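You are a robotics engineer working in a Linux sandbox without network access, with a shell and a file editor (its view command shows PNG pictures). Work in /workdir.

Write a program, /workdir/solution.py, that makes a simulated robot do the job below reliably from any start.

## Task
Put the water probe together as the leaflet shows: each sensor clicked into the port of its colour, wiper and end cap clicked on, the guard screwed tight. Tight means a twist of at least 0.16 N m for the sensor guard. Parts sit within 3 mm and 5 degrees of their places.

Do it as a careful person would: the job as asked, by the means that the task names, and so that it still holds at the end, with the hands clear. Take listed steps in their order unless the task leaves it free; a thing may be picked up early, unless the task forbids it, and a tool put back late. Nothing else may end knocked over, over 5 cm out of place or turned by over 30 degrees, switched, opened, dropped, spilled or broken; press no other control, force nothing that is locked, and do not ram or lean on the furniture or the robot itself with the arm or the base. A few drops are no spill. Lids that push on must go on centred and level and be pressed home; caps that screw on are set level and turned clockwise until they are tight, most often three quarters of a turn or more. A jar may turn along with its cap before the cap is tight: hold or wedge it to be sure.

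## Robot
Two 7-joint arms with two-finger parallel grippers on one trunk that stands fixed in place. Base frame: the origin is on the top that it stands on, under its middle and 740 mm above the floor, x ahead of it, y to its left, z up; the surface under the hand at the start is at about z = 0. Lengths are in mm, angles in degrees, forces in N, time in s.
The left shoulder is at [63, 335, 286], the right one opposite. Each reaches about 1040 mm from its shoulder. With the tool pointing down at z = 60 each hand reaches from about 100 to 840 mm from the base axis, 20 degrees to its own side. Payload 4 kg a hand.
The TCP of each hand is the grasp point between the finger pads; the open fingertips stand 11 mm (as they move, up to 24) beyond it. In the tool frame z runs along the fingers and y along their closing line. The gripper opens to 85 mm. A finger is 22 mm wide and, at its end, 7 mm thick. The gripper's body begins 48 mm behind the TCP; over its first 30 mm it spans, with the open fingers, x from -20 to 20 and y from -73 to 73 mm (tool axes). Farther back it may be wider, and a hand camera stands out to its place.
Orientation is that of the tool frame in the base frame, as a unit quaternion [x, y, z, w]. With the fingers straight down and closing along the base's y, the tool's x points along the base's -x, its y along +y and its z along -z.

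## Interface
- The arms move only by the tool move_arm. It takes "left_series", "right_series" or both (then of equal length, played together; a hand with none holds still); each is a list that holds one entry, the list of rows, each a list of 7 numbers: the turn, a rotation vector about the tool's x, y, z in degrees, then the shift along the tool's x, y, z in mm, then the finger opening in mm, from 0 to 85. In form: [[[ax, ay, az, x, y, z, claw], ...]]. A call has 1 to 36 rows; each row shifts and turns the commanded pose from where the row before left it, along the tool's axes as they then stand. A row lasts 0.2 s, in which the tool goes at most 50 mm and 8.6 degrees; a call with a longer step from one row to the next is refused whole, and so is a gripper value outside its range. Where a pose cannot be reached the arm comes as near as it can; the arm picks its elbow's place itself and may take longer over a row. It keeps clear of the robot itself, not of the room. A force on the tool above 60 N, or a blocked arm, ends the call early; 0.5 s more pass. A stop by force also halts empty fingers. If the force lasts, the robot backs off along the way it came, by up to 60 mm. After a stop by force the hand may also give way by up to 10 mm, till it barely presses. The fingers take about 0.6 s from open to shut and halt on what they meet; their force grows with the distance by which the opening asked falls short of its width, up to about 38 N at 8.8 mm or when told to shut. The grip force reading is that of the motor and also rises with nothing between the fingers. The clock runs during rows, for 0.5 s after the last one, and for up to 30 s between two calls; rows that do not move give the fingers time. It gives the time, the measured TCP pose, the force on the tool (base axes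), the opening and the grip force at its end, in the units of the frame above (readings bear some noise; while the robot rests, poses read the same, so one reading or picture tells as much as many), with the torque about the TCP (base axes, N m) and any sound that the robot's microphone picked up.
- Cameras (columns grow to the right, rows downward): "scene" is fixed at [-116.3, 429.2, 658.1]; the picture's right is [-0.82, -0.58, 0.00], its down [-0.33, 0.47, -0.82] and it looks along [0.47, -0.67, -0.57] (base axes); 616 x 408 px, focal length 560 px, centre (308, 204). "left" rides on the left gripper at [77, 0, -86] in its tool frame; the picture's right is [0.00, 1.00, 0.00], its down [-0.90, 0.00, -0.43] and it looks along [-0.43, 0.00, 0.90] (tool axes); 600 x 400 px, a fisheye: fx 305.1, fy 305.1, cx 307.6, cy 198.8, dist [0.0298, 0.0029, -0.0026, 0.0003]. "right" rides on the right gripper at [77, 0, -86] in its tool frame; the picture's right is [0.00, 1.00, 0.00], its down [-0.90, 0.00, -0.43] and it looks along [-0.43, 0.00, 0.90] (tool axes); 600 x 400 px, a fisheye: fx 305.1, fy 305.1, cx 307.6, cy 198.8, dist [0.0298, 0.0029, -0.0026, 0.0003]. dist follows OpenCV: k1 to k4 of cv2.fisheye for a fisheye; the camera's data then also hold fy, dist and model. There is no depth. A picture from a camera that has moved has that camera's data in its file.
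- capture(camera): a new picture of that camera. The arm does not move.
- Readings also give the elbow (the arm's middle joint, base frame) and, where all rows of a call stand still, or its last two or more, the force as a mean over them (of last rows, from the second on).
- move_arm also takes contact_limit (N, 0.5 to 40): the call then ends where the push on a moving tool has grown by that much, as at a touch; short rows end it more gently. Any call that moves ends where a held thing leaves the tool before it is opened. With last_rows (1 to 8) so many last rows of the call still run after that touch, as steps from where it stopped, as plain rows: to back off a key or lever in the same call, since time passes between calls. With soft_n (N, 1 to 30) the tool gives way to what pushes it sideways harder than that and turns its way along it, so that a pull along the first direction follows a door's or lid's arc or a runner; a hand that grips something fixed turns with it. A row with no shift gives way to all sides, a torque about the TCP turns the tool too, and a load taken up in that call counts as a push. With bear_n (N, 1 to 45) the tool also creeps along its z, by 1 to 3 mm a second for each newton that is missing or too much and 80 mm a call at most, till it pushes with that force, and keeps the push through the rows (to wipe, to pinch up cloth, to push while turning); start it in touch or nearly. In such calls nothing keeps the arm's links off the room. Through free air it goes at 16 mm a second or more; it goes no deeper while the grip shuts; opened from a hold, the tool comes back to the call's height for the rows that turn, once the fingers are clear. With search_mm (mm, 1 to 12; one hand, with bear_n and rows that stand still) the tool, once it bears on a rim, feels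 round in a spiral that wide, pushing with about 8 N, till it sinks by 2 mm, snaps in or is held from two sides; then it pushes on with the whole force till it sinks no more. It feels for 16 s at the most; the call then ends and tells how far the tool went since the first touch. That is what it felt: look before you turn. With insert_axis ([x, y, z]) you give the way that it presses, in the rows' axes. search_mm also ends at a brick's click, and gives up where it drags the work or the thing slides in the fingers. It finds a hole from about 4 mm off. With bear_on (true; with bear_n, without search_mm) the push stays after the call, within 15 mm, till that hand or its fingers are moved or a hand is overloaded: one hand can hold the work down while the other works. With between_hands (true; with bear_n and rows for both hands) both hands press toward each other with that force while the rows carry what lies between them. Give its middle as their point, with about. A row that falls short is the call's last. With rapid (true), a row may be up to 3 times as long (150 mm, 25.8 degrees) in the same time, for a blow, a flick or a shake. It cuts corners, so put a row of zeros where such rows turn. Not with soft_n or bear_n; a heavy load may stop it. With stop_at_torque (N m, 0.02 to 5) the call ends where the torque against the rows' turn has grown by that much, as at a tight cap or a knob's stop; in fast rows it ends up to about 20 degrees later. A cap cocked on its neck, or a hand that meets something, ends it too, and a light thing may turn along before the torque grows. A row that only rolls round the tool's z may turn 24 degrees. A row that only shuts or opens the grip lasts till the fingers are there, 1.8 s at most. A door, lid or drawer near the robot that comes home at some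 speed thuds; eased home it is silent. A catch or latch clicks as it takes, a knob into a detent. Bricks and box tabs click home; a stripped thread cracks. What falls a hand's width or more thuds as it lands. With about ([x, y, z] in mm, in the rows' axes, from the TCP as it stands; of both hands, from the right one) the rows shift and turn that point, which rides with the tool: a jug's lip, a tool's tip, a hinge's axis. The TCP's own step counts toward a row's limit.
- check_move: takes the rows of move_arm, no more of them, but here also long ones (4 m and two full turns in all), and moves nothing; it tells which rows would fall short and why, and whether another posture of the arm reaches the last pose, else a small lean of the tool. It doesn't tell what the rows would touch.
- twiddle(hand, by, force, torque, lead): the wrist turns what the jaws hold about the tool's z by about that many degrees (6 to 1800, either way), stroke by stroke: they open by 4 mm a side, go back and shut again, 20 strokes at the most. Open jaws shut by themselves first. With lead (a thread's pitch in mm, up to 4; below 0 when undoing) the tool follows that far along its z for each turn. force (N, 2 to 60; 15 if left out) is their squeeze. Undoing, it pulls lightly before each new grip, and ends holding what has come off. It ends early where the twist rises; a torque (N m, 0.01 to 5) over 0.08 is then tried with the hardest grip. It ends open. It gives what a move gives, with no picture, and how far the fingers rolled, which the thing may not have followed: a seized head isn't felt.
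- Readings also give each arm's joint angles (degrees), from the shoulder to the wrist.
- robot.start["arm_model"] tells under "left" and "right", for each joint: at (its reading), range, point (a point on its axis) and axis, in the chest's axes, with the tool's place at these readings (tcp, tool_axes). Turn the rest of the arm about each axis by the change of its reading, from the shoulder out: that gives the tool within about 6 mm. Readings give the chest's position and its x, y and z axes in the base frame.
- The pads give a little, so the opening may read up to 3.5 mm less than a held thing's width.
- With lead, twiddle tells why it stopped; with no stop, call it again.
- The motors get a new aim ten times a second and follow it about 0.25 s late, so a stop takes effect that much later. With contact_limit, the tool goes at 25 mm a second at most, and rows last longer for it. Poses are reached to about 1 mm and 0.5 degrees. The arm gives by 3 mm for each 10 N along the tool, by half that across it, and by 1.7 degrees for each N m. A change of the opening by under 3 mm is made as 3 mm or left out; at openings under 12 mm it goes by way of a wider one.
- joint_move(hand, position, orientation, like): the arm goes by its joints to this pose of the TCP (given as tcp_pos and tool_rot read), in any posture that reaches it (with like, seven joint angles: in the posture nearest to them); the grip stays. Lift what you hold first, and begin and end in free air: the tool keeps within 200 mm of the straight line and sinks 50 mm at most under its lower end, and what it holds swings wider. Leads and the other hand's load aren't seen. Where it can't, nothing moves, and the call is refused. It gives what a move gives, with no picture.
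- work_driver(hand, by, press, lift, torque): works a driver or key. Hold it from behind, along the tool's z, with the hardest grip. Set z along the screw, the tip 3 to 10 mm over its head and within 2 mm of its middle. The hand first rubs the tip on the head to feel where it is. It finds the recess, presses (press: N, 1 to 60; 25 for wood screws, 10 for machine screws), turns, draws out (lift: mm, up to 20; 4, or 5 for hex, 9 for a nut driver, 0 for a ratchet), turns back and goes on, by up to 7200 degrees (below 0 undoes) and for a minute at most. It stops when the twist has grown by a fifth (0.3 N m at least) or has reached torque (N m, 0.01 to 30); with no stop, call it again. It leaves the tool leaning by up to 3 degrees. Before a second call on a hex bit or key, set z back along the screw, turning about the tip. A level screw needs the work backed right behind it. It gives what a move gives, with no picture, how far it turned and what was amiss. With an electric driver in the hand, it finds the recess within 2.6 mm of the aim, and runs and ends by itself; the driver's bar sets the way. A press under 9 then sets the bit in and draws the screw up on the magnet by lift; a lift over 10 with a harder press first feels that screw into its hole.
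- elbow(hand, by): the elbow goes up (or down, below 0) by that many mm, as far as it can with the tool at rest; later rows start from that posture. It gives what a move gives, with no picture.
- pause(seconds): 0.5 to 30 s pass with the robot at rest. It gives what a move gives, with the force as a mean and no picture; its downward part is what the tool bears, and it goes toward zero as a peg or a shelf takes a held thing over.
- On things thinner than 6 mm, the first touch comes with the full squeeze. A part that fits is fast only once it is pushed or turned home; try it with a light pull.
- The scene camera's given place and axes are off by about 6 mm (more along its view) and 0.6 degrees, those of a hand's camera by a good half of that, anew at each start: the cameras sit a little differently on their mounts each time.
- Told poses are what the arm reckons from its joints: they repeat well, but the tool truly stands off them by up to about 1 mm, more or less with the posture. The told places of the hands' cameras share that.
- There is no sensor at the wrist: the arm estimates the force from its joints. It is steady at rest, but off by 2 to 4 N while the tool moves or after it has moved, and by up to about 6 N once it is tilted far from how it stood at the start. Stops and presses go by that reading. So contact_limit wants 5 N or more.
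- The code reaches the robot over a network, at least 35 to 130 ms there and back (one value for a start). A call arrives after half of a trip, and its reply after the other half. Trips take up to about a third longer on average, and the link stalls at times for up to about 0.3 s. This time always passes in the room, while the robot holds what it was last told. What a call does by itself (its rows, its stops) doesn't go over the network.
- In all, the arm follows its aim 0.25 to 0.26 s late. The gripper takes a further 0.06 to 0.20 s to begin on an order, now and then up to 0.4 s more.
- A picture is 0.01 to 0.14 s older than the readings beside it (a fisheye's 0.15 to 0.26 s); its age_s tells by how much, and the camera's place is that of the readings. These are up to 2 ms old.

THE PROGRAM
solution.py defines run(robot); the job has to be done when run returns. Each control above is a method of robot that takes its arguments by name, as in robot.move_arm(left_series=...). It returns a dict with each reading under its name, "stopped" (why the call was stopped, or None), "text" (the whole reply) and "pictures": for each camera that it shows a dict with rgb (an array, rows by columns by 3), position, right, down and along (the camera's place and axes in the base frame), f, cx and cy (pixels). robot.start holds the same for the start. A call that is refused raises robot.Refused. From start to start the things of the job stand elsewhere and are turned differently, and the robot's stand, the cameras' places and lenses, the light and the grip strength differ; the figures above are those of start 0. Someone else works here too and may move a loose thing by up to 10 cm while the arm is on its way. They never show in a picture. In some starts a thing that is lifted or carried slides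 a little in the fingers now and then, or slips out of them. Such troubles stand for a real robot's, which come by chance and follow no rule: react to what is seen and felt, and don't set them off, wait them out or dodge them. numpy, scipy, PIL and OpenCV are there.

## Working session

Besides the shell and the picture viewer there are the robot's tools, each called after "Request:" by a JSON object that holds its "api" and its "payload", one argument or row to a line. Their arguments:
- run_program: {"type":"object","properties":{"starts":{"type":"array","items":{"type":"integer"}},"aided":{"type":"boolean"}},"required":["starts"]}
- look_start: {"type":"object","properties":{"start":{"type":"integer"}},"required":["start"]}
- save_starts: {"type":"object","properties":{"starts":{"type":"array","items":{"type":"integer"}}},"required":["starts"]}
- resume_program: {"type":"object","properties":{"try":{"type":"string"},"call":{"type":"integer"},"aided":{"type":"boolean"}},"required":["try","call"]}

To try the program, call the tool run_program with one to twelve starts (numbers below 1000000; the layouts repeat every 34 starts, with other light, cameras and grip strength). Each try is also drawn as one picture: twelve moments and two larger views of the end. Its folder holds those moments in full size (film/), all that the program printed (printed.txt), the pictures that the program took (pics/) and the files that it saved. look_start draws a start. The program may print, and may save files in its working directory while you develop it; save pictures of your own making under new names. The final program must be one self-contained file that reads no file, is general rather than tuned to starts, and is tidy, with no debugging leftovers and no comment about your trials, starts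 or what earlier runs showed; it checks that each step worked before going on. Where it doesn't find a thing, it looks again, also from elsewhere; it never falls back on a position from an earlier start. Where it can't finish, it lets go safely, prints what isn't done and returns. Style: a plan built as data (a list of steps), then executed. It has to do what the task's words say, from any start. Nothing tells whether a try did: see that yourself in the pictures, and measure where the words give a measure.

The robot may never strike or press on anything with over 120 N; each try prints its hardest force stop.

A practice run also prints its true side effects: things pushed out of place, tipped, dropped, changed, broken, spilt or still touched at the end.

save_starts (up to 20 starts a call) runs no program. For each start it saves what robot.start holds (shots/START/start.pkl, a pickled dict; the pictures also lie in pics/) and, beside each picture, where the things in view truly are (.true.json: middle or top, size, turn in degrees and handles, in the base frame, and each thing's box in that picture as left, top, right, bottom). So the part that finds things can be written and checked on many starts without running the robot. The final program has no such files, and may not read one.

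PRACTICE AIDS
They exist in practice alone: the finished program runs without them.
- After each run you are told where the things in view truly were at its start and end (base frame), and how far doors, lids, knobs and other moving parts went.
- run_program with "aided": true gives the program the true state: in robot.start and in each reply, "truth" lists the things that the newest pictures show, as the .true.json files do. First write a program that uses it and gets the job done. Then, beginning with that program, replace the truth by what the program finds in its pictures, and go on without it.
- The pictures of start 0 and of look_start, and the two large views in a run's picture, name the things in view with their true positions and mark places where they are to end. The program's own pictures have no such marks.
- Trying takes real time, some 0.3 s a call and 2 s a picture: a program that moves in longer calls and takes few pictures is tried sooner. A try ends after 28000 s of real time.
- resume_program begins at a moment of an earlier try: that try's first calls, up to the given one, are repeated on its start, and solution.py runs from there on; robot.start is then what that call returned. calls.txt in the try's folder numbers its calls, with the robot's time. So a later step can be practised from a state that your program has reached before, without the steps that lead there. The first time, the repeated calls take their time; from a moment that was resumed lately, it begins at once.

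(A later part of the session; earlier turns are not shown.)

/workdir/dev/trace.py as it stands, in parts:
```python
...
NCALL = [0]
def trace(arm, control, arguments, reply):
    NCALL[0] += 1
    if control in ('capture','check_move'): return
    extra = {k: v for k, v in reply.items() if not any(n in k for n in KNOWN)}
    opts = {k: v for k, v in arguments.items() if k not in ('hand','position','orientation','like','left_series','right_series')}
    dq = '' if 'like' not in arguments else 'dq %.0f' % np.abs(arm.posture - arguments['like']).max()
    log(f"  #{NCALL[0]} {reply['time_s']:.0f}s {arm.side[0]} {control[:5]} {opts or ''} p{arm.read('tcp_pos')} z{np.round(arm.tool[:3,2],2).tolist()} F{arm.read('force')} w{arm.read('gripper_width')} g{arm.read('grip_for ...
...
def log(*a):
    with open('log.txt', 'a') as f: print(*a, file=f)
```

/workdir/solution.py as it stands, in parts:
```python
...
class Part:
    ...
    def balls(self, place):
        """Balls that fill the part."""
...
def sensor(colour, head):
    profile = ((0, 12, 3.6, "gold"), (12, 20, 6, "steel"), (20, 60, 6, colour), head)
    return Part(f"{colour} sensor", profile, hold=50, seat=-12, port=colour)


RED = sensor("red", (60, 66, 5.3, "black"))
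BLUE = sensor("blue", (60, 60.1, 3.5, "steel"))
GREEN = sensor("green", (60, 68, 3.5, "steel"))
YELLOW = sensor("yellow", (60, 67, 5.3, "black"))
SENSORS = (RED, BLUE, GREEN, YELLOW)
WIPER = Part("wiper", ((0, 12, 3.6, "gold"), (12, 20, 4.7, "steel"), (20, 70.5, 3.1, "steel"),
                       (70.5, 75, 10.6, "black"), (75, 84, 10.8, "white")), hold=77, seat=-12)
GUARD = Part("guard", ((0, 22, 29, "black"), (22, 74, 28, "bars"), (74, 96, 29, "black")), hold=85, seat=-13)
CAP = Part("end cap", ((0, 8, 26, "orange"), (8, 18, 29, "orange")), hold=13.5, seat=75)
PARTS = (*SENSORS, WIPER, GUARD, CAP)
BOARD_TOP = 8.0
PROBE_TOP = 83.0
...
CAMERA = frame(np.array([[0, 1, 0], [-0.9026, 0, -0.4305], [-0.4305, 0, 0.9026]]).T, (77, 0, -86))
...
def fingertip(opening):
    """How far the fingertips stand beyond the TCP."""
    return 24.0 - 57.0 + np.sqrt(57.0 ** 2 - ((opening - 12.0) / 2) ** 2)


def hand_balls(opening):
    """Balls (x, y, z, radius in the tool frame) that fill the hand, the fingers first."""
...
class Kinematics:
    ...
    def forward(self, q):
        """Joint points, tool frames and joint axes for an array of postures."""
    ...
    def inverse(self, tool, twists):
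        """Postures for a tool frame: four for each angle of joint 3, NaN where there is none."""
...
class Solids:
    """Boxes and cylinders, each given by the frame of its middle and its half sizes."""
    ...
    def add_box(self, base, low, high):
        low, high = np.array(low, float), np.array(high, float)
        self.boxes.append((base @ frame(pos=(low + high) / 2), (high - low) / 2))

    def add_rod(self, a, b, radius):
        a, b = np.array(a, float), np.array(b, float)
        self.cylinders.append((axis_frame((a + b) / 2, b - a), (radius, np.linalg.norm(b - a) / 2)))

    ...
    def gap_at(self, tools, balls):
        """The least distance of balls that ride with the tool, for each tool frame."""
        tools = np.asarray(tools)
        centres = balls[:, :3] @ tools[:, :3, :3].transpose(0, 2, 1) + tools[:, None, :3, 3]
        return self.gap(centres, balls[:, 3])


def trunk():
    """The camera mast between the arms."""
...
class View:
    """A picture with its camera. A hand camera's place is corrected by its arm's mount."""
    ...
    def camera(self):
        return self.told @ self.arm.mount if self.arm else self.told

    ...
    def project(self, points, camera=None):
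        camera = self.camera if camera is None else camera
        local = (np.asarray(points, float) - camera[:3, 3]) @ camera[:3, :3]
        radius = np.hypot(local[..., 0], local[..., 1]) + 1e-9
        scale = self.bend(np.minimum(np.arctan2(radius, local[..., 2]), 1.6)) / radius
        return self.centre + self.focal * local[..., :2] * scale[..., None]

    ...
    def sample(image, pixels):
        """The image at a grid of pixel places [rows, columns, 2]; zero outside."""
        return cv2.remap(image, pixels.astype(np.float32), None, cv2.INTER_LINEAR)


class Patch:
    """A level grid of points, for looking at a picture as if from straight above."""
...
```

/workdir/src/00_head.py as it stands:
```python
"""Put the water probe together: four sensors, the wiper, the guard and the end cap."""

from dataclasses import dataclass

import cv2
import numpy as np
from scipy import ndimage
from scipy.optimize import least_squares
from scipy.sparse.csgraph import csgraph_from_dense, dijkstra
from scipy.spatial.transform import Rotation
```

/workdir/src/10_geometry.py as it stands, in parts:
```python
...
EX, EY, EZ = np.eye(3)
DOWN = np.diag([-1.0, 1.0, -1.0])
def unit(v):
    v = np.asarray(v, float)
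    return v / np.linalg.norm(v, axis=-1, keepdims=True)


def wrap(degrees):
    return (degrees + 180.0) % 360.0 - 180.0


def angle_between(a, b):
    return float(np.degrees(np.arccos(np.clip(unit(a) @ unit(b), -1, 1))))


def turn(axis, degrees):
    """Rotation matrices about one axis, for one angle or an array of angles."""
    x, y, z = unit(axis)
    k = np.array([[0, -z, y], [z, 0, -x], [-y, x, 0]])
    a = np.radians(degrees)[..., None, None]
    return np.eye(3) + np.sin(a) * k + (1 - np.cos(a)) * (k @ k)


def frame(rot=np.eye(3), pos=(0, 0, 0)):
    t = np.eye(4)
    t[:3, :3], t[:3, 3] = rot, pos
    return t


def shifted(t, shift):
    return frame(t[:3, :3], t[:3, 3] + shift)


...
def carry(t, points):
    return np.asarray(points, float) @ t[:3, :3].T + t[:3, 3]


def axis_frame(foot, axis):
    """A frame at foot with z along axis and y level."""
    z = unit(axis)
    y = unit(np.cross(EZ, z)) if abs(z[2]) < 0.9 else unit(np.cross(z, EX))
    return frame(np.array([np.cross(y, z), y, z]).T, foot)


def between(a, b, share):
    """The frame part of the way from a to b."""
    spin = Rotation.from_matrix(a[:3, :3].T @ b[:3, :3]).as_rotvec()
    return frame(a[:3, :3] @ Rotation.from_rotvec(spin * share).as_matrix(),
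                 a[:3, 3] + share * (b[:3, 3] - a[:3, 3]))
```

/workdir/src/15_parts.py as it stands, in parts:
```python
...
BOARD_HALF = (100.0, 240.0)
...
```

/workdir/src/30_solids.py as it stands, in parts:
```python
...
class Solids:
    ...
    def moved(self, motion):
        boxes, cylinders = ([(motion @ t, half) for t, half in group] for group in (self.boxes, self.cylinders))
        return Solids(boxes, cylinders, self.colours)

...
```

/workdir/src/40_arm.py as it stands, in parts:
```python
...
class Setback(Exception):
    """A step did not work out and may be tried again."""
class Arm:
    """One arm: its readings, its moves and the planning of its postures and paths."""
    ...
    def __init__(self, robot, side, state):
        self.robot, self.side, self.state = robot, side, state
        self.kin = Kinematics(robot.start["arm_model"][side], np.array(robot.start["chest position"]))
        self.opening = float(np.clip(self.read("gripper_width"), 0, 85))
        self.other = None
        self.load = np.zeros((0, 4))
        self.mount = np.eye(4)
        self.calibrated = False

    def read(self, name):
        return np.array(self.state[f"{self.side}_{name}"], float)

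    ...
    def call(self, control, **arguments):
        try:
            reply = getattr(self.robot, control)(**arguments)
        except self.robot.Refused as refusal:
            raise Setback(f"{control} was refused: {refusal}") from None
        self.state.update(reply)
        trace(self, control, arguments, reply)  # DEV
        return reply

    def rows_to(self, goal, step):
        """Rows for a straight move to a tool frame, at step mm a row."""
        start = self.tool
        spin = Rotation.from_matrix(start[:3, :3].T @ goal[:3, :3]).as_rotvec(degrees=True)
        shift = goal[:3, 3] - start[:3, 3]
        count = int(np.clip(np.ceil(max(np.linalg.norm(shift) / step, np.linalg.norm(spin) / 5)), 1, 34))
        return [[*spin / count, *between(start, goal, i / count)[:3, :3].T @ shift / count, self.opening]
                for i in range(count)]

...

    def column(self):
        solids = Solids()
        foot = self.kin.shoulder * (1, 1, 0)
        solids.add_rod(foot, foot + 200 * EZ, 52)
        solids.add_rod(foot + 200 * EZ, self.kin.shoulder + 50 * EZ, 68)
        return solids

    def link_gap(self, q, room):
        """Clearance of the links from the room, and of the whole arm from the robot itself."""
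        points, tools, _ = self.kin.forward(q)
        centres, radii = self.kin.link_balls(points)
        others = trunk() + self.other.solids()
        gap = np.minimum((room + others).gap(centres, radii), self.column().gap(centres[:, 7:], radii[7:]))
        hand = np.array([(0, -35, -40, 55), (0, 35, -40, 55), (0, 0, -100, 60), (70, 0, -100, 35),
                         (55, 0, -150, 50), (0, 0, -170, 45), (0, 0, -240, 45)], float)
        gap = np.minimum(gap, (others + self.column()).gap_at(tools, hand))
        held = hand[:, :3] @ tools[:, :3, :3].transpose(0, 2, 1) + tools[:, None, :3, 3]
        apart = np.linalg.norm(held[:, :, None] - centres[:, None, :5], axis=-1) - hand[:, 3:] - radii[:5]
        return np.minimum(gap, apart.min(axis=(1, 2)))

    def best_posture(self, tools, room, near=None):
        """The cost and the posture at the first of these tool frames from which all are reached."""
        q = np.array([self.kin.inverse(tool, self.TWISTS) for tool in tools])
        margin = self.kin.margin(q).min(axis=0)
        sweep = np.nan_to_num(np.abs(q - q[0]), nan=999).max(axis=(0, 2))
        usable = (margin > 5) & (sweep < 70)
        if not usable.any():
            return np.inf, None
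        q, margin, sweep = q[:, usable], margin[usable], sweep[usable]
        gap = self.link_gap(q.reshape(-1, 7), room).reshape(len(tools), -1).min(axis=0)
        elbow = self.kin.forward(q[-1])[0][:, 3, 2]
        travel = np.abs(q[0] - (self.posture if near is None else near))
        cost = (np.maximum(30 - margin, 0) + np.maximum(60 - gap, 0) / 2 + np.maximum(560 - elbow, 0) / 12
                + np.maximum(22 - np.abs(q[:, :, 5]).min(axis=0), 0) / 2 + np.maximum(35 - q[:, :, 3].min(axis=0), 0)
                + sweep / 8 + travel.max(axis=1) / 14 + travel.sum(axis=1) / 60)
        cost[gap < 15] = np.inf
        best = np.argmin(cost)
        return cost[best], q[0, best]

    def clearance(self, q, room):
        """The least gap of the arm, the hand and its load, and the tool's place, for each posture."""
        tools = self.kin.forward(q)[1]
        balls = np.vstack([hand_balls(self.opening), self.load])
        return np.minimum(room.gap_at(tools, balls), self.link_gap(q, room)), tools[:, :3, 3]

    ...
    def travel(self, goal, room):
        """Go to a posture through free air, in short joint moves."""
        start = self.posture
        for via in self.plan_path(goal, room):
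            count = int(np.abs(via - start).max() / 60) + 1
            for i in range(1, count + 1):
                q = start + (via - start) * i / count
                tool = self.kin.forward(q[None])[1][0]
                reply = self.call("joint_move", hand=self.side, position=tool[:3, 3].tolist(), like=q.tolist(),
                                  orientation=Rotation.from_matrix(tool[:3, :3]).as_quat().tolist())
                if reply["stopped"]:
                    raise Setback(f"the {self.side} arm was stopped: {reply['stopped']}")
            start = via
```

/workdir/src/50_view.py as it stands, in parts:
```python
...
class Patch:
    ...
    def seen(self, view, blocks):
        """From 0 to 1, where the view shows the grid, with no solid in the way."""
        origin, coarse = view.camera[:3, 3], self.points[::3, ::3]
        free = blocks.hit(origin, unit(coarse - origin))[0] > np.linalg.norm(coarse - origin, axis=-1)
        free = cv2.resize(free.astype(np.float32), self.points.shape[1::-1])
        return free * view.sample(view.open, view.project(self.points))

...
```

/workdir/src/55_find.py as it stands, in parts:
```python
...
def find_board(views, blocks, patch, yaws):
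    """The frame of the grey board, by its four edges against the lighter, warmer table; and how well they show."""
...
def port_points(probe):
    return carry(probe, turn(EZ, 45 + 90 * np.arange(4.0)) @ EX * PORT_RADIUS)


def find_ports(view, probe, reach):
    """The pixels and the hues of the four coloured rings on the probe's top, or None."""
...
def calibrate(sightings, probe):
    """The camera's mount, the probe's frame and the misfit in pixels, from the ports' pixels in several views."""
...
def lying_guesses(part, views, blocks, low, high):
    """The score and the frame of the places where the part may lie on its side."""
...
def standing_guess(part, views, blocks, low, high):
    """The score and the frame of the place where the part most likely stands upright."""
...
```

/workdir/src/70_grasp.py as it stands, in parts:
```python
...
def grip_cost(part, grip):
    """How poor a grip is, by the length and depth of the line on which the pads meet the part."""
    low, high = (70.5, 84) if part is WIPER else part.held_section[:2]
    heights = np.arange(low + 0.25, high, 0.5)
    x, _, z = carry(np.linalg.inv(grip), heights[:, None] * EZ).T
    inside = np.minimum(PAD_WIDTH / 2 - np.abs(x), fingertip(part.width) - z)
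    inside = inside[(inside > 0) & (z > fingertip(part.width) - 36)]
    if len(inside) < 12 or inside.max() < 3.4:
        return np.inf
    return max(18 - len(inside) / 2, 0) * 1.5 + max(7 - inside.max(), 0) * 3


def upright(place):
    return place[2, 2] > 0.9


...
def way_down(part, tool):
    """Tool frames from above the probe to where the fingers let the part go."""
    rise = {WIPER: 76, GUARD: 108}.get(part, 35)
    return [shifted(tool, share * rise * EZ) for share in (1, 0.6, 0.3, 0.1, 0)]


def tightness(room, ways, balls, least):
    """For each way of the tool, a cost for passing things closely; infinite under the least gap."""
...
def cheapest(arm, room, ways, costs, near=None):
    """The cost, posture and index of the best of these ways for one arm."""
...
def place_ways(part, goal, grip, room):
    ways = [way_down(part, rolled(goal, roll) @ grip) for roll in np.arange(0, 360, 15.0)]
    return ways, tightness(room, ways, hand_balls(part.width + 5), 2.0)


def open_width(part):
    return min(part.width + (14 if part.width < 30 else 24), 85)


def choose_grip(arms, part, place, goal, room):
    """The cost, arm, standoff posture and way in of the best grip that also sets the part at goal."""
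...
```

```bash
cd /workdir && python - <<'E'
s=open('src/40_arm.py').read()
s=s.replace('''        self.other = None
        self.load''','''        self.other = None
        self.rest = self.posture
        self.load''')
a=s.index("    def rows_to(self")
b=s.index("    def column(self")
s=s[:a]+'''    def capture(self):
        view = View(self.call("capture", camera=self.side)["pictures"][self.side], self)
        trace_view(view)  # DEV
        return view

    def rows_to(self, goal, step):
        """Rows for a straight move to a tool frame, at step mm a row."""
        start = self.tool
        spin = Rotation.from_matrix(start[:3, :3].T @ goal[:3, :3]).as_rotvec(degrees=True)
        shift = goal[:3, 3] - start[:3, 3]
        count = int(np.clip(np.ceil(max(np.linalg.norm(shift) / step, np.linalg.norm(spin) / 5)), 1, 34))
        return [[*spin / count, *between(start, goal, i / count)[:3, :3].T @ shift / count, self.opening]
                for i in range(count)]

    def play(self, rows, **options):
        rows = [[float(value) for value in row] for row in rows]
        return self.call("move_arm", **{f"{self.side}_series": [rows]}, **options)

    def still(self, count):
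        return [[0, 0, 0, 0, 0, 0, self.opening]] * count

    def slide(self, goal, step=20.0, **options):
        return self.play(self.rows_to(goal, step), **options)

    def rise(self, height, step=12.0):
        return self.slide(shifted(self.tool, height * EZ), step)

    def feel(self, goal, step):
        """Go straight to a tool frame, unless something is touched first. Tells whether that happened."""
        return bool(self.slide(goal, step, contact_limit=6)["stopped"])

    def settle(self, goal):
        """Go to a tool frame through free air, and take out what error is left."""
        for _ in range(3):
            self.feel(goal, 4)
            if np.linalg.norm((goal - self.tool)[:2, 3]) < 0.5:
                break

    def set_opening(self, opening):
        self.opening = float(opening)
        return self.play(self.still(2))

    def holds(self, part):
        return self.opening == 0 and abs(self.read("gripper_width") - part.width) < 4

    def solids(self, posture):
        """The trunk and this arm in a posture, as an obstacle for the other arm."""
        points, tool = (values[0] for values in self.kin.forward(posture[None])[:2])
        solids = trunk() + self.column()
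        for a, b, radius in ((points[1], points[3], 62), (points[3], points[5], 56), (points[5], tool[:3, 3], 50)):
            solids.add_rod(a - 50 * unit(b - a), b + 50 * unit(b - a), radius)
        solids.add_box(tool, (-56, -78, -175), (105, 78, 25))
        return solids

'''+s[b:]
s=s.replace('''    def link_gap(self, q, room):''','''    def link_gap(self, q, room, others):''')
s=s.replace('''        others = trunk() + self.other.solids()
''','')
s=s.replace('''        gap = self.link_gap(q.reshape(-1, 7), room).reshape(len(tools), -1).min(axis=0)''','''        gap = self.link_gap(q.reshape(-1, 7), room, self.other.solids(self.other.rest)).reshape(len(tools), -1).min(axis=0)''')
s=s.replace('''        balls = np.vstack([hand_balls(self.opening), self.load])
        return np.minimum(room.gap_at(tools, balls), self.link_gap(q, room)), tools[:, :3, 3]''','''        balls = np.vstack([hand_balls(np.clip(self.read("gripper_width"), 0, 85)), self.load])
        links = self.link_gap(q, room, self.other.solids(self.other.posture))
        return np.minimum(room.gap_at(tools, balls), links), tools[:, :3, 3]''')
open('src/40_arm.py','w').write(s)

s=open('src/10_geometry.py').read()
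s+='''def inverse(t):
    return frame(t[:3, :3].T, -t[:3, :3].T @ t[:3, 3])


def swing(a, b):
    """The least rotation that takes direction a to direction b."""
    return Rotation.align_vectors([b], [a])[0].as_matrix()


def cone(tilt, headings):
    """Directions that lean by tilt from straight down."""
    return turn(EZ, np.array(headings, float)) @ turn(EY, -tilt) @ -EZ


'''
open('src/10_geometry.py','w').write(s)
import glob,re
for f in glob.glob('src/[2-9]*.py'):
    s=open(f).read(); s=s.replace('np.linalg.inv(','inverse('); open(f,'w').write(s)

s=open('src/70_grasp.py').read()
s=s.replace('''    rise = {WIPER: 76, GUARD: 108}.get(part, 35)
    return [shifted(tool, share * rise * EZ) for share in (1, 0.6, 0.3, 0.1, 0)]''','''    rise = {GUARD: 98, CAP: 28}.get(part, 80)
    return [shifted(tool, share * rise * EZ) for share in (1, 0.6, 0.3, 0.1, 0.05 if part is GUARD else 0)]''')
open('src/70_grasp.py','w').write(s)
E
cat > src/75_bench.py <<'E'
# ---------------------------------------------------------------- the bench

NEAR_SPOTS = [(-20, y) for y in (-310, -130, 130, 310)]
FAR_SPOTS = [(x, y) for y in (-480, -220, 0, 220, 480) for x in (-140, 40)]
SHOWN = 0.3         # the least support of an outline that is really there


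class Bench:
    """What is known of the things on the table, and the looking that keeps it up to date."""

    def __init__(self, robot):
        self.robot = robot
        state = dict(robot.start)
        self.arms = [Arm(robot, side, state) for side in ("left", "right")]
        self.arms[0].other, self.arms[1].other = self.arms[::-1]
        self.site = None        # the board's frame as first seen
        self.board = None
        self.probe = None       # the frame of the probe's top
        self.ports = {"centre": np.zeros(3)}
        self.places = {}        # the frames of the loose parts
        self.fitted = []        # the parts that are on the probe
        self.way_back = None    # the tool frame at which the held part was picked up

    def home(self, part):
        return self.probe @ frame(pos=self.ports[part.port] + part.seat * EZ)

    def assembly(self, without=None, bars=True):
        """The probe with what is on it."""
        solids = Solids()
        for low, high, radius, colour in ((-13, 0, 25.5, "steel"), (-62, -13, 29, "black")):
            solids.add_rod(*carry(self.probe, [low * EZ, high * EZ]), radius, colour)
        for colour, port in self.ports.items():
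            if colour in HUES:
                solids.add_rod(*carry(self.probe, [port, port + 0.1 * EZ]), 7.5, colour)
        return sum((part.solids(self.home(part), bars) for part in self.fitted if part is not without), solids)

    def fixtures(self):
        """The board with its rack, holder and nest."""
        solids = Solids()
        solids.add_box(self.board, (*-np.array(BOARD_HALF), 0), (*BOARD_HALF, BOARD_TOP))
        solids.add_box(self.board, (-86, 48, 0), (-64, 207, 22))
        solids.add_box(self.board, (-17, 183, 0), (7, 207, 22))
        solids.add_rod(self.probe[:3, 3] * (1, 1, 0), self.probe[:3, 3] * (1, 1, 0) + 21 * EZ, 36)
        return solids

    def bounds(self):
        """The table, and the limits of the work space: the leaflet and the wall behind it, and both sides."""
        solids, site = Solids(), frame(pos=self.site[:3, 3])
        solids.add_box(site, (-2000, -2000, -100), (2000, 2000, 0))
        solids.add_box(site @ frame(turn(EY, 15), (116, 0, 0)), (0, -420, 0), (200, 420, 302))
        solids.add_box(site, (275, -2000, 0), (600, 2000, 2000))
        solids.add_box(site, (-300, -1100, 0), (600, -680, 2000))
        solids.add_box(site, (-300, 630, 0), (600, 1500, 130))
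        return solids

    def loose(self, without=None):
        return sum((part.solids(place) for part, place in self.places.items() if part is not without), Solids())

    def room(self, without=None):
        return self.bounds() + self.fixtures() + self.assembly(without) + self.loose(without)

    def park(self, arm):
        """Bring an arm to its rest, raised and off to its own side."""
        side = np.sign(arm.kin.shoulder[1])
        spot = (200, side * np.clip(side * self.site[1, 3] + 540, 320, 600), 400)
        ways = [[frame(turn(EZ, yaw) @ DOWN, spot)] for yaw in range(0, 360, 30)]
        if np.linalg.norm(arm.tool[:3, 3] - spot) > 20:
            room = self.room()
            _, posture, _ = cheapest(arm, room, ways, tightness(room, ways, hand_balls(85), 20))
            arm.travel(posture, room)
            arm.rest = arm.posture

    def go(self, arm, posture, room):
        self.park(arm.other)
        arm.travel(posture, room)

    def look(self, arms, target, directions, distance, unlike=()):
        """A view of target along one of the directions, turned away from the views in unlike."""
        aim = turn(EZ, np.arange(0, 360, 30.0)) @ turn(EX, -8.0)
        cameras = np.array([axis_frame(target - distance * way, way) @ frame(rot) for way in directions for rot in aim])
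        ways, room = (cameras @ inverse(CAMERA))[:, None], self.room()
        costs = tightness(room, ways, hand_balls(85), 15) + 30
        for view in unlike:
            costs += (10 * cameras[:, :3, 0] @ view.camera[:3, 0] + 30 * (cameras[:, :3, 2] @ view.camera[:3, 2]) ** 4) / len(unlike)
        (cost, posture, _), arm = min(((cheapest(arm, room, ways, costs), arm) for arm in arms), key=lambda pair: pair[0][0])
        if cost == np.inf:
            raise Setback("there is no place to look from")
        if arm.opening < 85:
            arm.set_opening(85)
        self.go(arm, posture, room)
        return arm.capture()

    def sweep(self, spots, arms):
        """Views from above of the spots, given from the board's middle, that can be reached."""
        views = []
        for spot in sorted(spots, key=lambda spot: abs(spot[1] + self.site[1, 3] - arms[0].tool[1, 3])):
            with suppress(Setback):
                views.append(self.look(arms, self.site[:3, 3] + (*spot, 0), [-EZ, *cone(15, (0, 90, 270))], 310))
        return views

    def scene(self):
        return View(self.arms[0].call("capture", camera="scene")["pictures"]["scene"])

    def move_board(self, views, step, yaws):
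        """Find the board again; the probe goes along with it. Tells whether it was seen."""
        patch = Patch(self.site[:2, 3] - (290, 420), self.site[:2, 3] + (260, 420), BOARD_TOP / 2, step)
        yaw = np.degrees(np.arctan2(self.board[1, 0], self.board[0, 0]))
        board, score = find_board(views, trunk() + self.assembly(), patch, yaw + yaws)
        note("board", board[:3, 3], np.degrees(np.arctan2(board[1, 0], board[0, 0])), score)  # DEV
        if score > 0.5:
            self.board = board
        return score > 0.5

    def refit_probe(self, view, spread, held=Solids()):
        """Correct the probe's frame by a view. Tells whether the probe shows there."""
        shape = self.assembly(bars=False).moved(inverse(self.probe))
        probe, support = fit(shape, self.probe, (spread, spread, 0.4, 0, 0, spread), [view], self.fixtures() + self.loose() + held)
        note_fit("probe", None, self.probe, probe, support, self.assembly(bars=False), [view])  # DEV
        if support > SHOWN:
            self.probe = probe
        return support > SHOWN

    def check_probe(self, arm):
        """Look at the probe; if it has gone, find it again with the board."""
        def look():
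            return self.look([arm], self.probe[:3, 3] + 10 * EZ, cone(28, range(0, 360, 60)), 230)

        if self.refit_probe(look(), 2.5):
            return
        nest = inverse(self.board) @ self.probe
        self.move_board([self.scene(), *self.sweep(NEAR_SPOTS, self.arms)], 3.0, np.arange(-30, 31, 1.0))
        self.probe = self.board @ nest
        self.refit_probe(look(), 5)
        raise Setback("the probe was not where it had been")

    def refit(self, part, place, views, shift, tilt):
        """The frame and the support of a part that rests near place."""
        middle = frame(pos=part.length / 2 * EZ)
        blocks = self.fixtures() + self.assembly(part) + self.loose(part)
        pivot, support = fit(part.solids(inverse(middle), bars=False), place @ middle, (shift,) * 3 + (tilt, tilt, 0), views, blocks)
        note_fit("rest", part, place, pivot @ inverse(middle), support, part.solids(place, bars=False), views)  # DEV
        return pivot @ inverse(middle), support

    def spot(self, part, views):
        """Search the views for a part, and note or forget its place."""
        self.places.pop(part, None)
        eyes = np.array([view.camera[:2, 3] for view in views])
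        low = np.maximum(eyes.min(axis=0) - 280, (-60, self.site[1, 3] - 620))
        high = np.minimum(eyes.max(axis=0) + 280, self.site[:2, 3] + (260, 620))
        blocks = trunk() + self.arms[0].column() + self.arms[1].column() + self.assembly()
        blocks.boxes += self.bounds().boxes[1:]
        guesses = [] if part is CAP else lying_guesses(part, views, blocks, low, high)
        guesses = sorted(guesses, key=lambda guess: -guess[0])[:4] + [standing_guess(part, views, blocks, low, high)]
        fits = []
        for score, place in guesses:
            nearest = sorted(views, key=lambda view: np.linalg.norm(view.camera[:3, 3] - place[:3, 3]))[:4]
            if score > 0.25:
                fits.append(self.refit(part, place, nearest, 5, 1 if upright(place) else 6))
        place, support = max(fits, key=lambda result: result[1], default=(None, 0))
        if support > SHOWN - 0.05:
            self.places[part] = place

    def locate(self, part):
        """Find a part's frame from close by, searching ever wider if it is not where it was."""
        for spots in (None, None, NEAR_SPOTS, None, None, FAR_SPOTS, None, None):
            if spots:
                views = self.sweep(spots, self.arms)
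            elif part in self.places:
                place, views = self.places[part], []
                for _ in range(2):
                    arms = [view.arm for view in views] or self.arms
                    views.append(self.look(arms, carry(place, part.length / 2 * EZ), cone(24, range(0, 360, 60)), 200, views))
                place, support = self.refit(part, place, views, 4, 1.5 if upright(place) else 5)
                if support > SHOWN:
                    self.places[part] = ribs_down(place, views) if part is GUARD else place
                    return
            else:
                continue
            if views:
                self.spot(part, views)
        raise Setback(f"the {part.name} is nowhere to be seen")


E
cat >> src/55_find.py <<'E'


def ribs_down(place, views):
    """The guard's frame, turned over if need be, so that its foot is the ribbed ring with the thread."""
    angles = np.arange(0, 360, 1.0)
    spokes = turn(EZ, angles) @ EX
    energy = np.zeros(2)
    for view in views:
        facing = (spokes @ unit(carry(inverse(place), view.camera[:3, 3]) * (1, 1, 0))) > 0.55
        for end, heights in enumerate((np.arange(5, 18.0), GUARD.length - np.arange(5, 18.0))):
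            pixels = view.project(carry(place, GUARD.width / 2 * spokes + heights[:, None, None] * EZ))
            light = np.log(view.sample(view.rgb, pixels).mean(axis=(0, 2)) + 0.05)
            ripple = ndimage.gaussian_filter1d(light, 1, mode="wrap") - ndimage.gaussian_filter1d(light, 4, mode="wrap")
            energy[end] += np.median(np.abs(ripple[facing]))
    note("ribs", energy * 100)  # DEV
    return place if energy[0] > energy[1] else place @ frame(turn(EY, 180.0), GUARD.length * EZ)


E
cat > src/80_steps.py <<'E'
# ---------------------------------------------------------------- the steps

HOPS = [(0, 0), (2, 0), (-2, 0), (0, 2), (0, -2), (4, 0), (-4, 0), (2, 2), (-2, -2), (2, -2), (-2, 2), (6, 0), (-6, 0)]
THREAD_START = 6.0      # how far the guard stands above its seat before it is turned
PITCH = 2.0
TIGHT = 0.3             # N m


def find_bench(bench):
    """Find the board in the pictures from where the cameras stand, or else from higher up."""
    patch = Patch((0, -760), (700, 760), BOARD_TOP / 2, 5.0)
    for _ in range(2):
        views = [bench.scene()] + [arm.capture() for arm in bench.arms]
        board, score = find_board(views, trunk(), patch, np.arange(-45, 46, 3.0))
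        note("board", board[:3, 3], score)  # DEV
        if score > 0.55:
            bench.site = bench.board = board
            bench.probe = board @ frame(pos=(-15, 0, PROBE_TOP))
            return
        for arm in bench.arms:
            arm.slide(frame(arm.tool[:3, :3], (300, arm.tool[1, 3], 430)))
    raise Setback("the board is not to be seen")


def read_ports(bench, arm):
    """Look at the ports from several sides: this gives their places and colours, and the camera's mount."""
    arm.mount, arm.calibrated = np.eye(4), False
    views, sightings = [], []
    for tilt, distance in ((10, 260), (35, 180), (35, 200), (10, 170), (35, 180), (25, 230), (25, 200)):
        views.append(bench.look([arm], bench.probe[:3, 3], cone(tilt, range(0, 360, 45)), distance, views))
        ports = find_ports(views[-1], bench.probe, 12 if sightings else 45)
        if ports:
            sightings.append((views[-1], ports[0]))
            mount, bench.probe, misfit = calibrate(sightings, bench.probe)
            note("calibration", len(sightings), mount[:3, 3], bench.probe[:3, 3], misfit, ports[1])  # DEV
            if len(sightings) >= 5 and misfit < 1.2:
                arm.mount, arm.calibrated = mount, True
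                order = min(permutations(sensor.port for sensor in SENSORS),
                            key=lambda order: np.abs(wrap(ports[1] - [HUES[colour][0] for colour in order])).sum())
                bench.ports.update(zip(order, port_points(np.eye(4))))
                return views
    raise Setback("the probe's ports are not to be seen")


def survey(bench):
    """Find the probe and all the parts."""
    find_bench(bench)
    views = []
    for arm in bench.arms:
        views += read_ports(bench, arm)
        views += bench.sweep([spot for spot in NEAR_SPOTS if spot[1] * arm.kin.shoulder[1] > 0], [arm])
    bench.move_board(views, 2.0, np.arange(-4, 4.1, 0.5))
    bench.site = bench.board
    for part in PARTS[::-1]:
        bench.spot(part, views)


def grasp(arm, part, place):
    """Shut the fingers on a part. Returns its frame in the tool's, as the fingers centre it."""
    held = inverse(arm.tool) @ place
    arm.set_opening(0)
    if not arm.holds(part):
        raise Setback(f"the fingers missed the {part.name}")
    rot = swing(held[:3, 2], held[:3, 2] * (1, 0, 1)) @ held[:3, :3]
    return frame(rot, carry(held, part.hold * EZ) * (1, 0, 1) - part.hold * rot[:, 2])


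def pick_up(bench, part):
    """Find a part, grip it and lift it. Returns the arm and the part's frame in the tool's."""
    bench.locate(part)
    place = bench.places[part]
    cost, arm, _, way = choose_grip(bench.arms, part, place, bench.home(part), bench.room(part))
    if cost == np.inf:
        raise Setback(f"there is no way to grip the {part.name}")
    grip = inverse(place) @ way[-1]
    note("grip", arm.side, cost, "lean", angle_between(-grip[:3, 2], EZ), grip[2, 0], carry(inverse(grip), part.hold * EZ))  # DEV
    bench.check_probe(arm)
    arm.set_opening(open_width(part))
    bench.go(arm, arm.best_posture([way[0], way[-1]], bench.room(part))[1], bench.room())
    for distance, shift in ((22, 2.0), (0, 1.0)):
        place, support = bench.refit(part, place, [arm.capture()], shift, 0.5 if upright(place) else 1.0)
        if support < SHOWN:
            raise Setback(f"the {part.name} is no longer where it was")
        goal = shifted(place @ grip, -distance * (place @ grip)[:3, 2])
        for _ in range(2):
            if not arm.feel(goal, 5):
                break
        if np.linalg.norm((goal - arm.tool)[:3, 3]) > 3:
            raise Setback(f"something is in the way to the {part.name}")
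    held = grasp(arm, part, place)
    bench.way_back = arm.tool
    del bench.places[part]
    arm.load = part.balls(held)
    arm.rise(45)
    return arm, held


def measure_held(arm, part, held, view, blocks):
    """The part's frame in the tool's, after any slide in the fingers."""
    if not arm.holds(part):
        raise Setback(f"the {part.name} slipped out of the fingers")
    pivot = arm.tool @ frame(pos=carry(held, part.hold * EZ))
    local = inverse(pivot) @ arm.tool @ held
    fits = [fit(part.solids(local, bars=False), pivot, spread, [view], blocks)
            for spread in ((0.7, 0.5, 0.7, 0.7, 0.8, 0.7), (5, 0.7, 5, 1.5, 7, 1.5))]
    for p, support in fits:  # DEV
        note_fit("held", part, arm.tool @ held, p @ local, support, part.solids(arm.tool @ held, bars=False), [view])  # DEV
    pivot, support = fits[int(fits[1][1] > fits[0][1] + 0.03)]
    return inverse(arm.tool) @ pivot @ local if support > SHOWN - 0.1 else held


def set_upright(arm, held, foot):
    """The tool frame, turned the least, that stands the held part upright with its foot at a point."""
    rot = swing((arm.tool @ held)[:3, 2], EZ) @ arm.tool[:3, :3]
    return frame(rot, foot - rot @ held[:3, 3])


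def above_seat(bench, arm, part, held):
    return (arm.tool @ held)[2, 3] - bench.home(part)[2, 3]


def look_and_aim(bench, arm, part, held):
    """Measure the held part and, where it shows, the probe in one picture."""
    view = arm.capture()
    held = measure_held(arm, part, held, view, bench.assembly(part))
    if part is not GUARD:
        bench.refit_probe(view, 1.0, part.solids(arm.tool @ held))
    return held


def hover(bench, arm, part, held):
    """Carry the held part to above its place."""
    for _ in range(4):
        arm.load, room = part.balls(held), bench.room()
        ways, costs = place_ways(part, bench.home(part), inverse(held), room)
        cost, posture, _ = cheapest(arm, room, ways, costs)
        if cost == np.inf:
            break
        bench.go(arm, posture, room)
        before, held = held, look_and_aim(bench, arm, part, held)
        if np.linalg.norm((held - before)[:3, 3]) < 5 and angle_between(held[:3, 2], before[:3, 2]) < 6:
            return held
    raise Setback(f"the {part.name} is not held in a way to put it on")


def feel_round(arm):
    """Press down and feel round for the opening."""
    arm.play(arm.still(4), bear_n=8, search_mm=4, insert_axis=(arm.tool[:3, :3].T @ -EZ).tolist())


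def lower(bench, arm, part, held):
    """Lower the held part into its place; where it stands up on a rim, try a little to the side."""
    rim, entered = {GUARD: (75, 25), CAP: (7, 3.5)}.get(part, (12, 6))
    arm.feel(set_upright(arm, held, carry(bench.home(part), (rim + 12) * EZ)), 5)
    for hop in HOPS:
        held = look_and_aim(bench, arm, part, held)
        across = unit(arm.tool[:3, 1] * (1, 1, 0))
        foot = bench.home(part)[:3, 3] + hop[0] * np.cross(across, EZ) + hop[1] * across
        arm.settle(set_upright(arm, held, foot + (rim + 4) * EZ))
        for _ in range(3):
            before = above_seat(bench, arm, part, held)
            touched = arm.feel(set_upright(arm, held, foot + (4 if part is GUARD else -1.5) * EZ), 2.5)
            if not touched or above_seat(bench, arm, part, held) < entered or before - above_seat(bench, arm, part, held) < 1.5:
                break
        note("lowered", hop, touched, above_seat(bench, arm, part, held), "foot off", (arm.tool @ held)[:2, 3] - foot[:2], true_of(arm, part))  # DEV
        if part is CAP and above_seat(bench, arm, part, held) > entered:
            feel_round(arm)
        if not arm.holds(part):
            raise Setback(f"the {part.name} slipped out of the fingers")
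        if above_seat(bench, arm, part, held) < entered:
            return
        arm.rise(max(rim + 7 - above_seat(bench, arm, part, held), 7))
    raise Setback(f"the {part.name} does not go in")


def let_go(arm, part):
    arm.set_opening(part.width + (5 if part in SENSORS else 9 if part is WIPER else 24))
    arm.load = np.zeros((0, 4))
    arm.rise(45)


def put_on(bench, part):
    """Bring a part to its place on the probe and let it stand there."""
    arm, held = pick_up(bench, part)
    lower(bench, arm, part, hover(bench, arm, part, held))
    bench.fitted.append(part)
    let_go(arm, part)


def come_above(bench, point, opening, yaws, height, without=None):
    """Bring a hand, pointing down, to some height above point. Returns its arm and its frame at point."""
    ways = [[frame(turn(EZ, yaw) @ DOWN, point + rise * EZ) for rise in (height, 0)] for yaw in yaws]
    room = bench.room(without)
    costs = tightness(room, ways, hand_balls(opening), 1.0)
    (cost, posture, index), arm = min(((cheapest(arm, room, ways, costs), arm) for arm in bench.arms), key=lambda pair: pair[0][0])
    if cost == np.inf:
        raise Setback("no hand can come above the probe")
    arm.set_opening(opening)
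    bench.go(arm, posture, bench.room())
    return arm, ways[index][1]


def click_home(bench, part):
    """Put a part on, and press it down with shut fingertips, ever harder, until it clicks."""
    if part not in bench.fitted:
        put_on(bench, part)
    top = carry(bench.home(part), (part.length + fingertip(0)) * EZ)
    arm, seated = come_above(bench, top, 0, range(0, 360, 15), 30, part)
    arm.feel(shifted(seated, 8 * EZ), 5)
    clicks, touched = arm.clicks, arm.feel(shifted(seated, -4 * EZ), 2)
    note("touched", touched, arm.tool[2, 3] - top[2])  # DEV
    for force in (16, 24, 31, 38, 45):
        if touched and arm.clicks == clicks:
            arm.play(arm.still(8), bear_n=force)
    height = arm.tool[2, 3] - top[2]
    note("pressed", arm.clicks - clicks, height, true_of(arm, part))  # DEV
    arm.rise(50)
    if not touched or abs(height) > 4:
        bench.fitted.remove(part)
        raise Setback(f"the {part.name} is not in its place")
    if arm.clicks == clicks:
        raise Setback(f"the {part.name} did not click")


def find_guard(bench):
    """The frame of the guard where it stands round the sensors."""
    place, views = shifted(bench.home(GUARD), THREAD_START * EZ), []
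    for _ in range(2):
        arms = [view.arm for view in views] or bench.arms
        views.append(bench.look(arms, carry(place, 60 * EZ), cone(30, range(0, 360, 60)), 220, views))
    place, support = bench.refit(GUARD, place, views, 5, 5)
    if support < SHOWN:
        bench.fitted.remove(GUARD)
        raise Setback("the guard is not on the probe")
    return place


def screw_on(bench, part):
    """Put the guard on, set it level on its thread from above, and turn it until it is tight."""
    if part not in bench.fitted:
        put_on(bench, part)
    place = find_guard(bench)
    ring, axis = carry(place, part.hold * EZ), bench.probe[:2, 3]
    lean = ring[:2] - axis
    yaws = range(0, 360, 30) if np.linalg.norm(lean) < 2 else np.degrees(np.arctan2(*lean[::-1])) + np.array([90, 270])
    point = np.array([*(axis + lean * max(1 - 8 / max(np.linalg.norm(lean), 1), 0)), ring[2] + 10])
    arm, goal = come_above(bench, point, 85, yaws, 45, part)
    if arm.feel(goal, 5) and arm.feel(goal, 5):
        raise Setback("the fingers do not go round the guard")
    held = grasp(arm, part, place)
    if place[2, 3] - bench.home(part)[2, 3] > THREAD_START + 1.2 or angle_between(place[:3, 2], EZ) > 2.5:
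        arm.rise(9, 3)
        held = measure_held(arm, part, inverse(arm.tool) @ frame(pos=arm.tool[:3, 3] - (part.hold + 10) * EZ), arm.capture(), Solids())
        arm.settle(set_upright(arm, held, bench.probe[:3, 3] + 4 * EZ))
        arm.feel(set_upright(arm, held, carry(bench.home(part), (THREAD_START - 2) * EZ)), 2)
        note("neck", above_seat(bench, arm, part, held), true_of(arm, part))  # DEV
        if above_seat(bench, arm, part, held) > THREAD_START + 1.5:
            feel_round(arm)
            note("neck searched", above_seat(bench, arm, part, held), true_of(arm, part))  # DEV
    arm.play([[0, 0, 8, 0, 0, 0, 0]] * 10, bear_n=6, stop_at_torque=TIGHT)
    tight = 0
    for _ in range(7):
        reply = arm.call("twiddle", hand=arm.side, by=360, force=30, torque=TIGHT, lead=PITCH)
        note("twiddled", reply["stopped"], reply["fingers rolled"], true_of(arm, part))  # DEV
        tight = tight + 1 if "torque" in (reply["stopped"] or "") and (not tight or reply["fingers rolled"] < 20) else 0
        if tight == 2:
            break
    let_go(arm, part)
    height = find_guard(bench)[2, 3] - bench.home(part)[2, 3]
    if tight < 2 or height > 2.5:
        raise Setback("the guard is not screwed home")


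def back_off(bench):
    """Set down what is held, and raise the hands."""
    for arm in bench.arms:
        if len(arm.load) and arm.read("gripper_width") > 4:
            with suppress(Setback):
                arm.rise(60)
                way = [shifted(bench.way_back, rise * EZ) for rise in (50, 0)]
                bench.go(arm, arm.best_posture(way, bench.room())[1], bench.room())
                arm.feel(way[1], 4)
        if arm.tool[2, 3] < 250:
            arm.set_opening(min(arm.read("gripper_width") + 12, 85))
            arm.rise(50)
        arm.load = np.zeros((0, 4))


def clear_hands(bench):
    for arm in bench.arms:
        bench.park(arm)


E
cat > src/90_run.py <<'E'
# ---------------------------------------------------------------- the plan

ATTEMPTS = 5
PLAN = [
    ("find the probe and its parts", survey, ()),
    ("click in the red sensor", click_home, (RED,)),
    ("click in the blue sensor", click_home, (BLUE,)),
    ("click in the green sensor", click_home, (GREEN,)),
    ("click in the yellow sensor", click_home, (YELLOW,)),
    ("click in the wiper", click_home, (WIPER,)),
    ("screw the guard tight", screw_on, (GUARD,)),
    ("click on the end cap", click_home, (CAP,)),
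    ("take the hands clear", clear_hands, ()),
]


def carry_out(bench, name, action, arguments):
    """Try one step until it has worked. Tells whether it did."""
    for _ in range(ATTEMPTS):
        try:
            note("STEP", name)  # DEV
            action(bench, *arguments)
            print(f"Done: {name}.")
            return True
        except Setback as setback:
            print(f"Setback, trying to {name}: {setback}.")
            note("SETBACK", setback)  # DEV
            with suppress(Setback):
                back_off(bench)
    return False


def run(robot):
    bench = Bench(robot)
    for index, step in enumerate(PLAN):
        if not carry_out(bench, *step):
            print("Not done: " + "; ".join(name for name, _, _ in PLAN[index:]) + ".")
            return
    print("The probe is put together.")
E
python - <<'E'
s=open('/workdir/src/00_head.py').read()
s=s.replace("from dataclasses import dataclass\n","from contextlib import suppress\nfrom dataclasses import dataclass\nfrom itertools import permutations\n")
open('/workdir/src/00_head.py','w').write(s)
s=open('/workdir/src/40_arm.py').read()
s=s.replace('''        self.state.update(reply)
''','''        self.state.update(reply)
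        self.clicks += "snap" in str(reply.get("heard"))
''').replace('''        self.calibrated = False
''','''        self.calibrated = False
        self.clicks = 0
''',1)
s=s.replace('''        """Go to a posture through free air, in short joint moves."""
''','''        """Go to a posture through free air, in short joint moves."""
        if goal is None:
            raise Setback(f"the {self.side} arm does not reach there")
''')
open('/workdir/src/40_arm.py','w').write(s)
E
cat >> dev/trace.py <<'E'
NVIEW=[0]; LAST={'truth':{}}
def note(*a):
    log('>>',*[round(float(x),2) if isinstance(x,(float,np.floating)) else x for x in a],f'[cpu {time.process_time():.0f}]')
def trace_view(view):
    NVIEW[0]+=1; view.number=NVIEW[0]; arm=view.arm
    p=dict(view.picture); p['rgb']=cv2.imencode('.png',p['rgb'])[1]
    pickle.dump((p,arm.state.get('truth'),{k:v for k,v in arm.state.items() if k not in ('pictures','truth','arm_model','text')},arm.side,arm.mount if arm.calibrated else None),open(f'v{NVIEW[0]:03d}.pkl','wb'))
    for t in arm.state.get('truth') or []: LAST['truth'][t['name']]=t
    log(f'  view {NVIEW[0]} (call {NCALL[0]})')
def true_of(arm,part):
    T=[t for t in arm.state.get('truth') or [] if (part.name if part else 'probe body') in t['name']]
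    return f"TRUE {T[0]['centre']} tilt {T[0]['tilt']} yaw {T[0]['yaw']}" if T else ''
NFIT=[0]
def note_fit(kind,part,before,after,support,shape,views):
    c=carry(after,part.length/2*EZ) if part else after[:3,3]; a=after[:3,2]
    T=LAST['truth'].get([n for n in LAST['truth'] if (part.name if part else 'probe body') in n][0]) if any((part.name if part else 'probe body') in n for n in LAST['truth']) else None
    err=f"err {c-T['centre']-(0,0,0 if part else 37.5)} T{T['tilt']}/{T['yaw']:.0f}" if T else ''
    NFIT[0]+=1
    with open('fits.pkl','ab') as f: pickle.dump((NFIT[0],kind,part.name if part else None,before,after,support,[getattr(v,'number',0) for v in views],(shape.cylinders,shape.colours)),f)
    log(f">> fit{NFIT[0]} {kind} {part.name if part else ''} s={support:.2f} c{c} tilt {np.degrees(np.arccos(np.clip(a[2],-1,1))):.1f} head {np.degrees(np.arctan2(*((a[1],a[0]) if part else (after[1,0],after[0,0])))):.1f} foot moved {after[:3,3]-before[:3,3]} {err} v{[getattr(v,'number',0) for v in views]}")
E
cat > dev/build.sh <<'E'
#!/bin/bash
cd /workdir; cat src/00_head.py dev/trace.py src/[1-9]*.py > solution.py; python -m pyflakes solution.py 2>/dev/null; python -c "import ast;ast.parse(open('solution.py').read())"
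E
chmod +x dev/build.sh; dev/build.sh; wc solution.py
```

```text
 1616  9968 79251 solution.py
```

Request:
{"api": "run_program", "payload": {
  "starts": [1],
  "aided": true
}}

```text
start 1: the program ran to its end; ended at 722 s after 328 calls; force stops 0; side effects: none; picture: runs/026_start1/film.png
truly, at the start (base frame, mm): blue sensor middle [212.0, 380.0, 40.0], turned -90.0 degrees; red sensor middle [212.0, 290.0, 43.0], turned -90.0 degrees; yellow sensor middle [212.0, 335.0, 44.0], turned -90.0 degrees; green sensor middle [212.0, 425.0, 44.0], turned -90.0 degrees; wiper middle [302.0, 352.0, 16.0], turned 93.0 degrees; sensor guard middle [215.0, -1.0, 37.0], turned -90.0 degrees; end cap middle [343.0, 101.0, 17.0], turned 135.0 degrees; water probe leaflet middle [493.0, 222.0, 143.0], turned -93.0 degrees; probe body middle [272.0, 230.0, 46.0], turned -90.0 degrees; grey work board middle [287.0, 230.0, 11.0], turned -90.0 degrees
truly, at the end (base frame, mm): blue sensor middle [285.0, 245.0, 101.0], turned -32.0 degrees; red sensor middle [285.0, 220.0, 104.0], turned -79.0 degrees; yellow sensor middle [260.0, 246.0, 105.0], turned -121.0 degrees; green sensor middle [260.0, 221.0, 105.0], turned -168.0 degrees; wiper middle [272.0, 233.0, 113.0], turned 77.0 degrees; sensor guard middle [272.0, 233.0, 118.0], turned 55.0 degrees; end cap middle [272.0, 233.0, 168.0], turned 162.0 degrees
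Done: find the probe and its parts.
Done: click in the red sensor.
Done: click in the blue sensor.
Done: click in the green sensor.
Done: click in the yellow sensor.
Done: click in the wiper.
Done: screw the guard tight.
Done: click on the end cap.
Done: take the hands clear.
The probe is put together.
```

```bash
cd /workdir; ls; wc -l src/* dev/*; cat dev/build.sh; ls runs | tail -5; wc runs/026_start1/log.txt
```

```text
dev
pics
runs
shots
solution.py
src
start0
tab.py
    13 src/00_head.py
    74 src/10_geometry.py
    65 src/15_parts.py
   100 src/20_kinematics.py
    74 src/30_solids.py
   246 src/40_arm.py
   129 src/50_view.py
   106 src/53_fit.py
   139 src/55_find.py
   117 src/70_grasp.py
   183 src/75_bench.py
   293 src/80_steps.py
    39 src/90_run.py
    79 dev/aid.py
   144 dev/b1.py
   148 dev/b2.py
    40 dev/base0.py
     2 dev/build.sh
    25 dev/cam0.py
    76 dev/kin.py
    22 dev/kin0.py
    47 dev/lib.py
     2 dev/mk.sh
    14 dev/mont.py
     0 dev/mountL0.pkl
    10 dev/t1.py
    29 dev/t2.py
    11 dev/t3.py
    38 dev/trace.py
  2265 total
#!/bin/bash
cd /workdir; cat src/00_head.py dev/trace.py src/[1-9]*.py > solution.py; python -m pyflakes solution.py 2>/dev/null; python -c "import ast;ast.parse(open('solution.py').read())"
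022_start0
023_start0
024_start0
025_start0
026_start1
  489 10766 57635 runs/026_start1/log.txt
```

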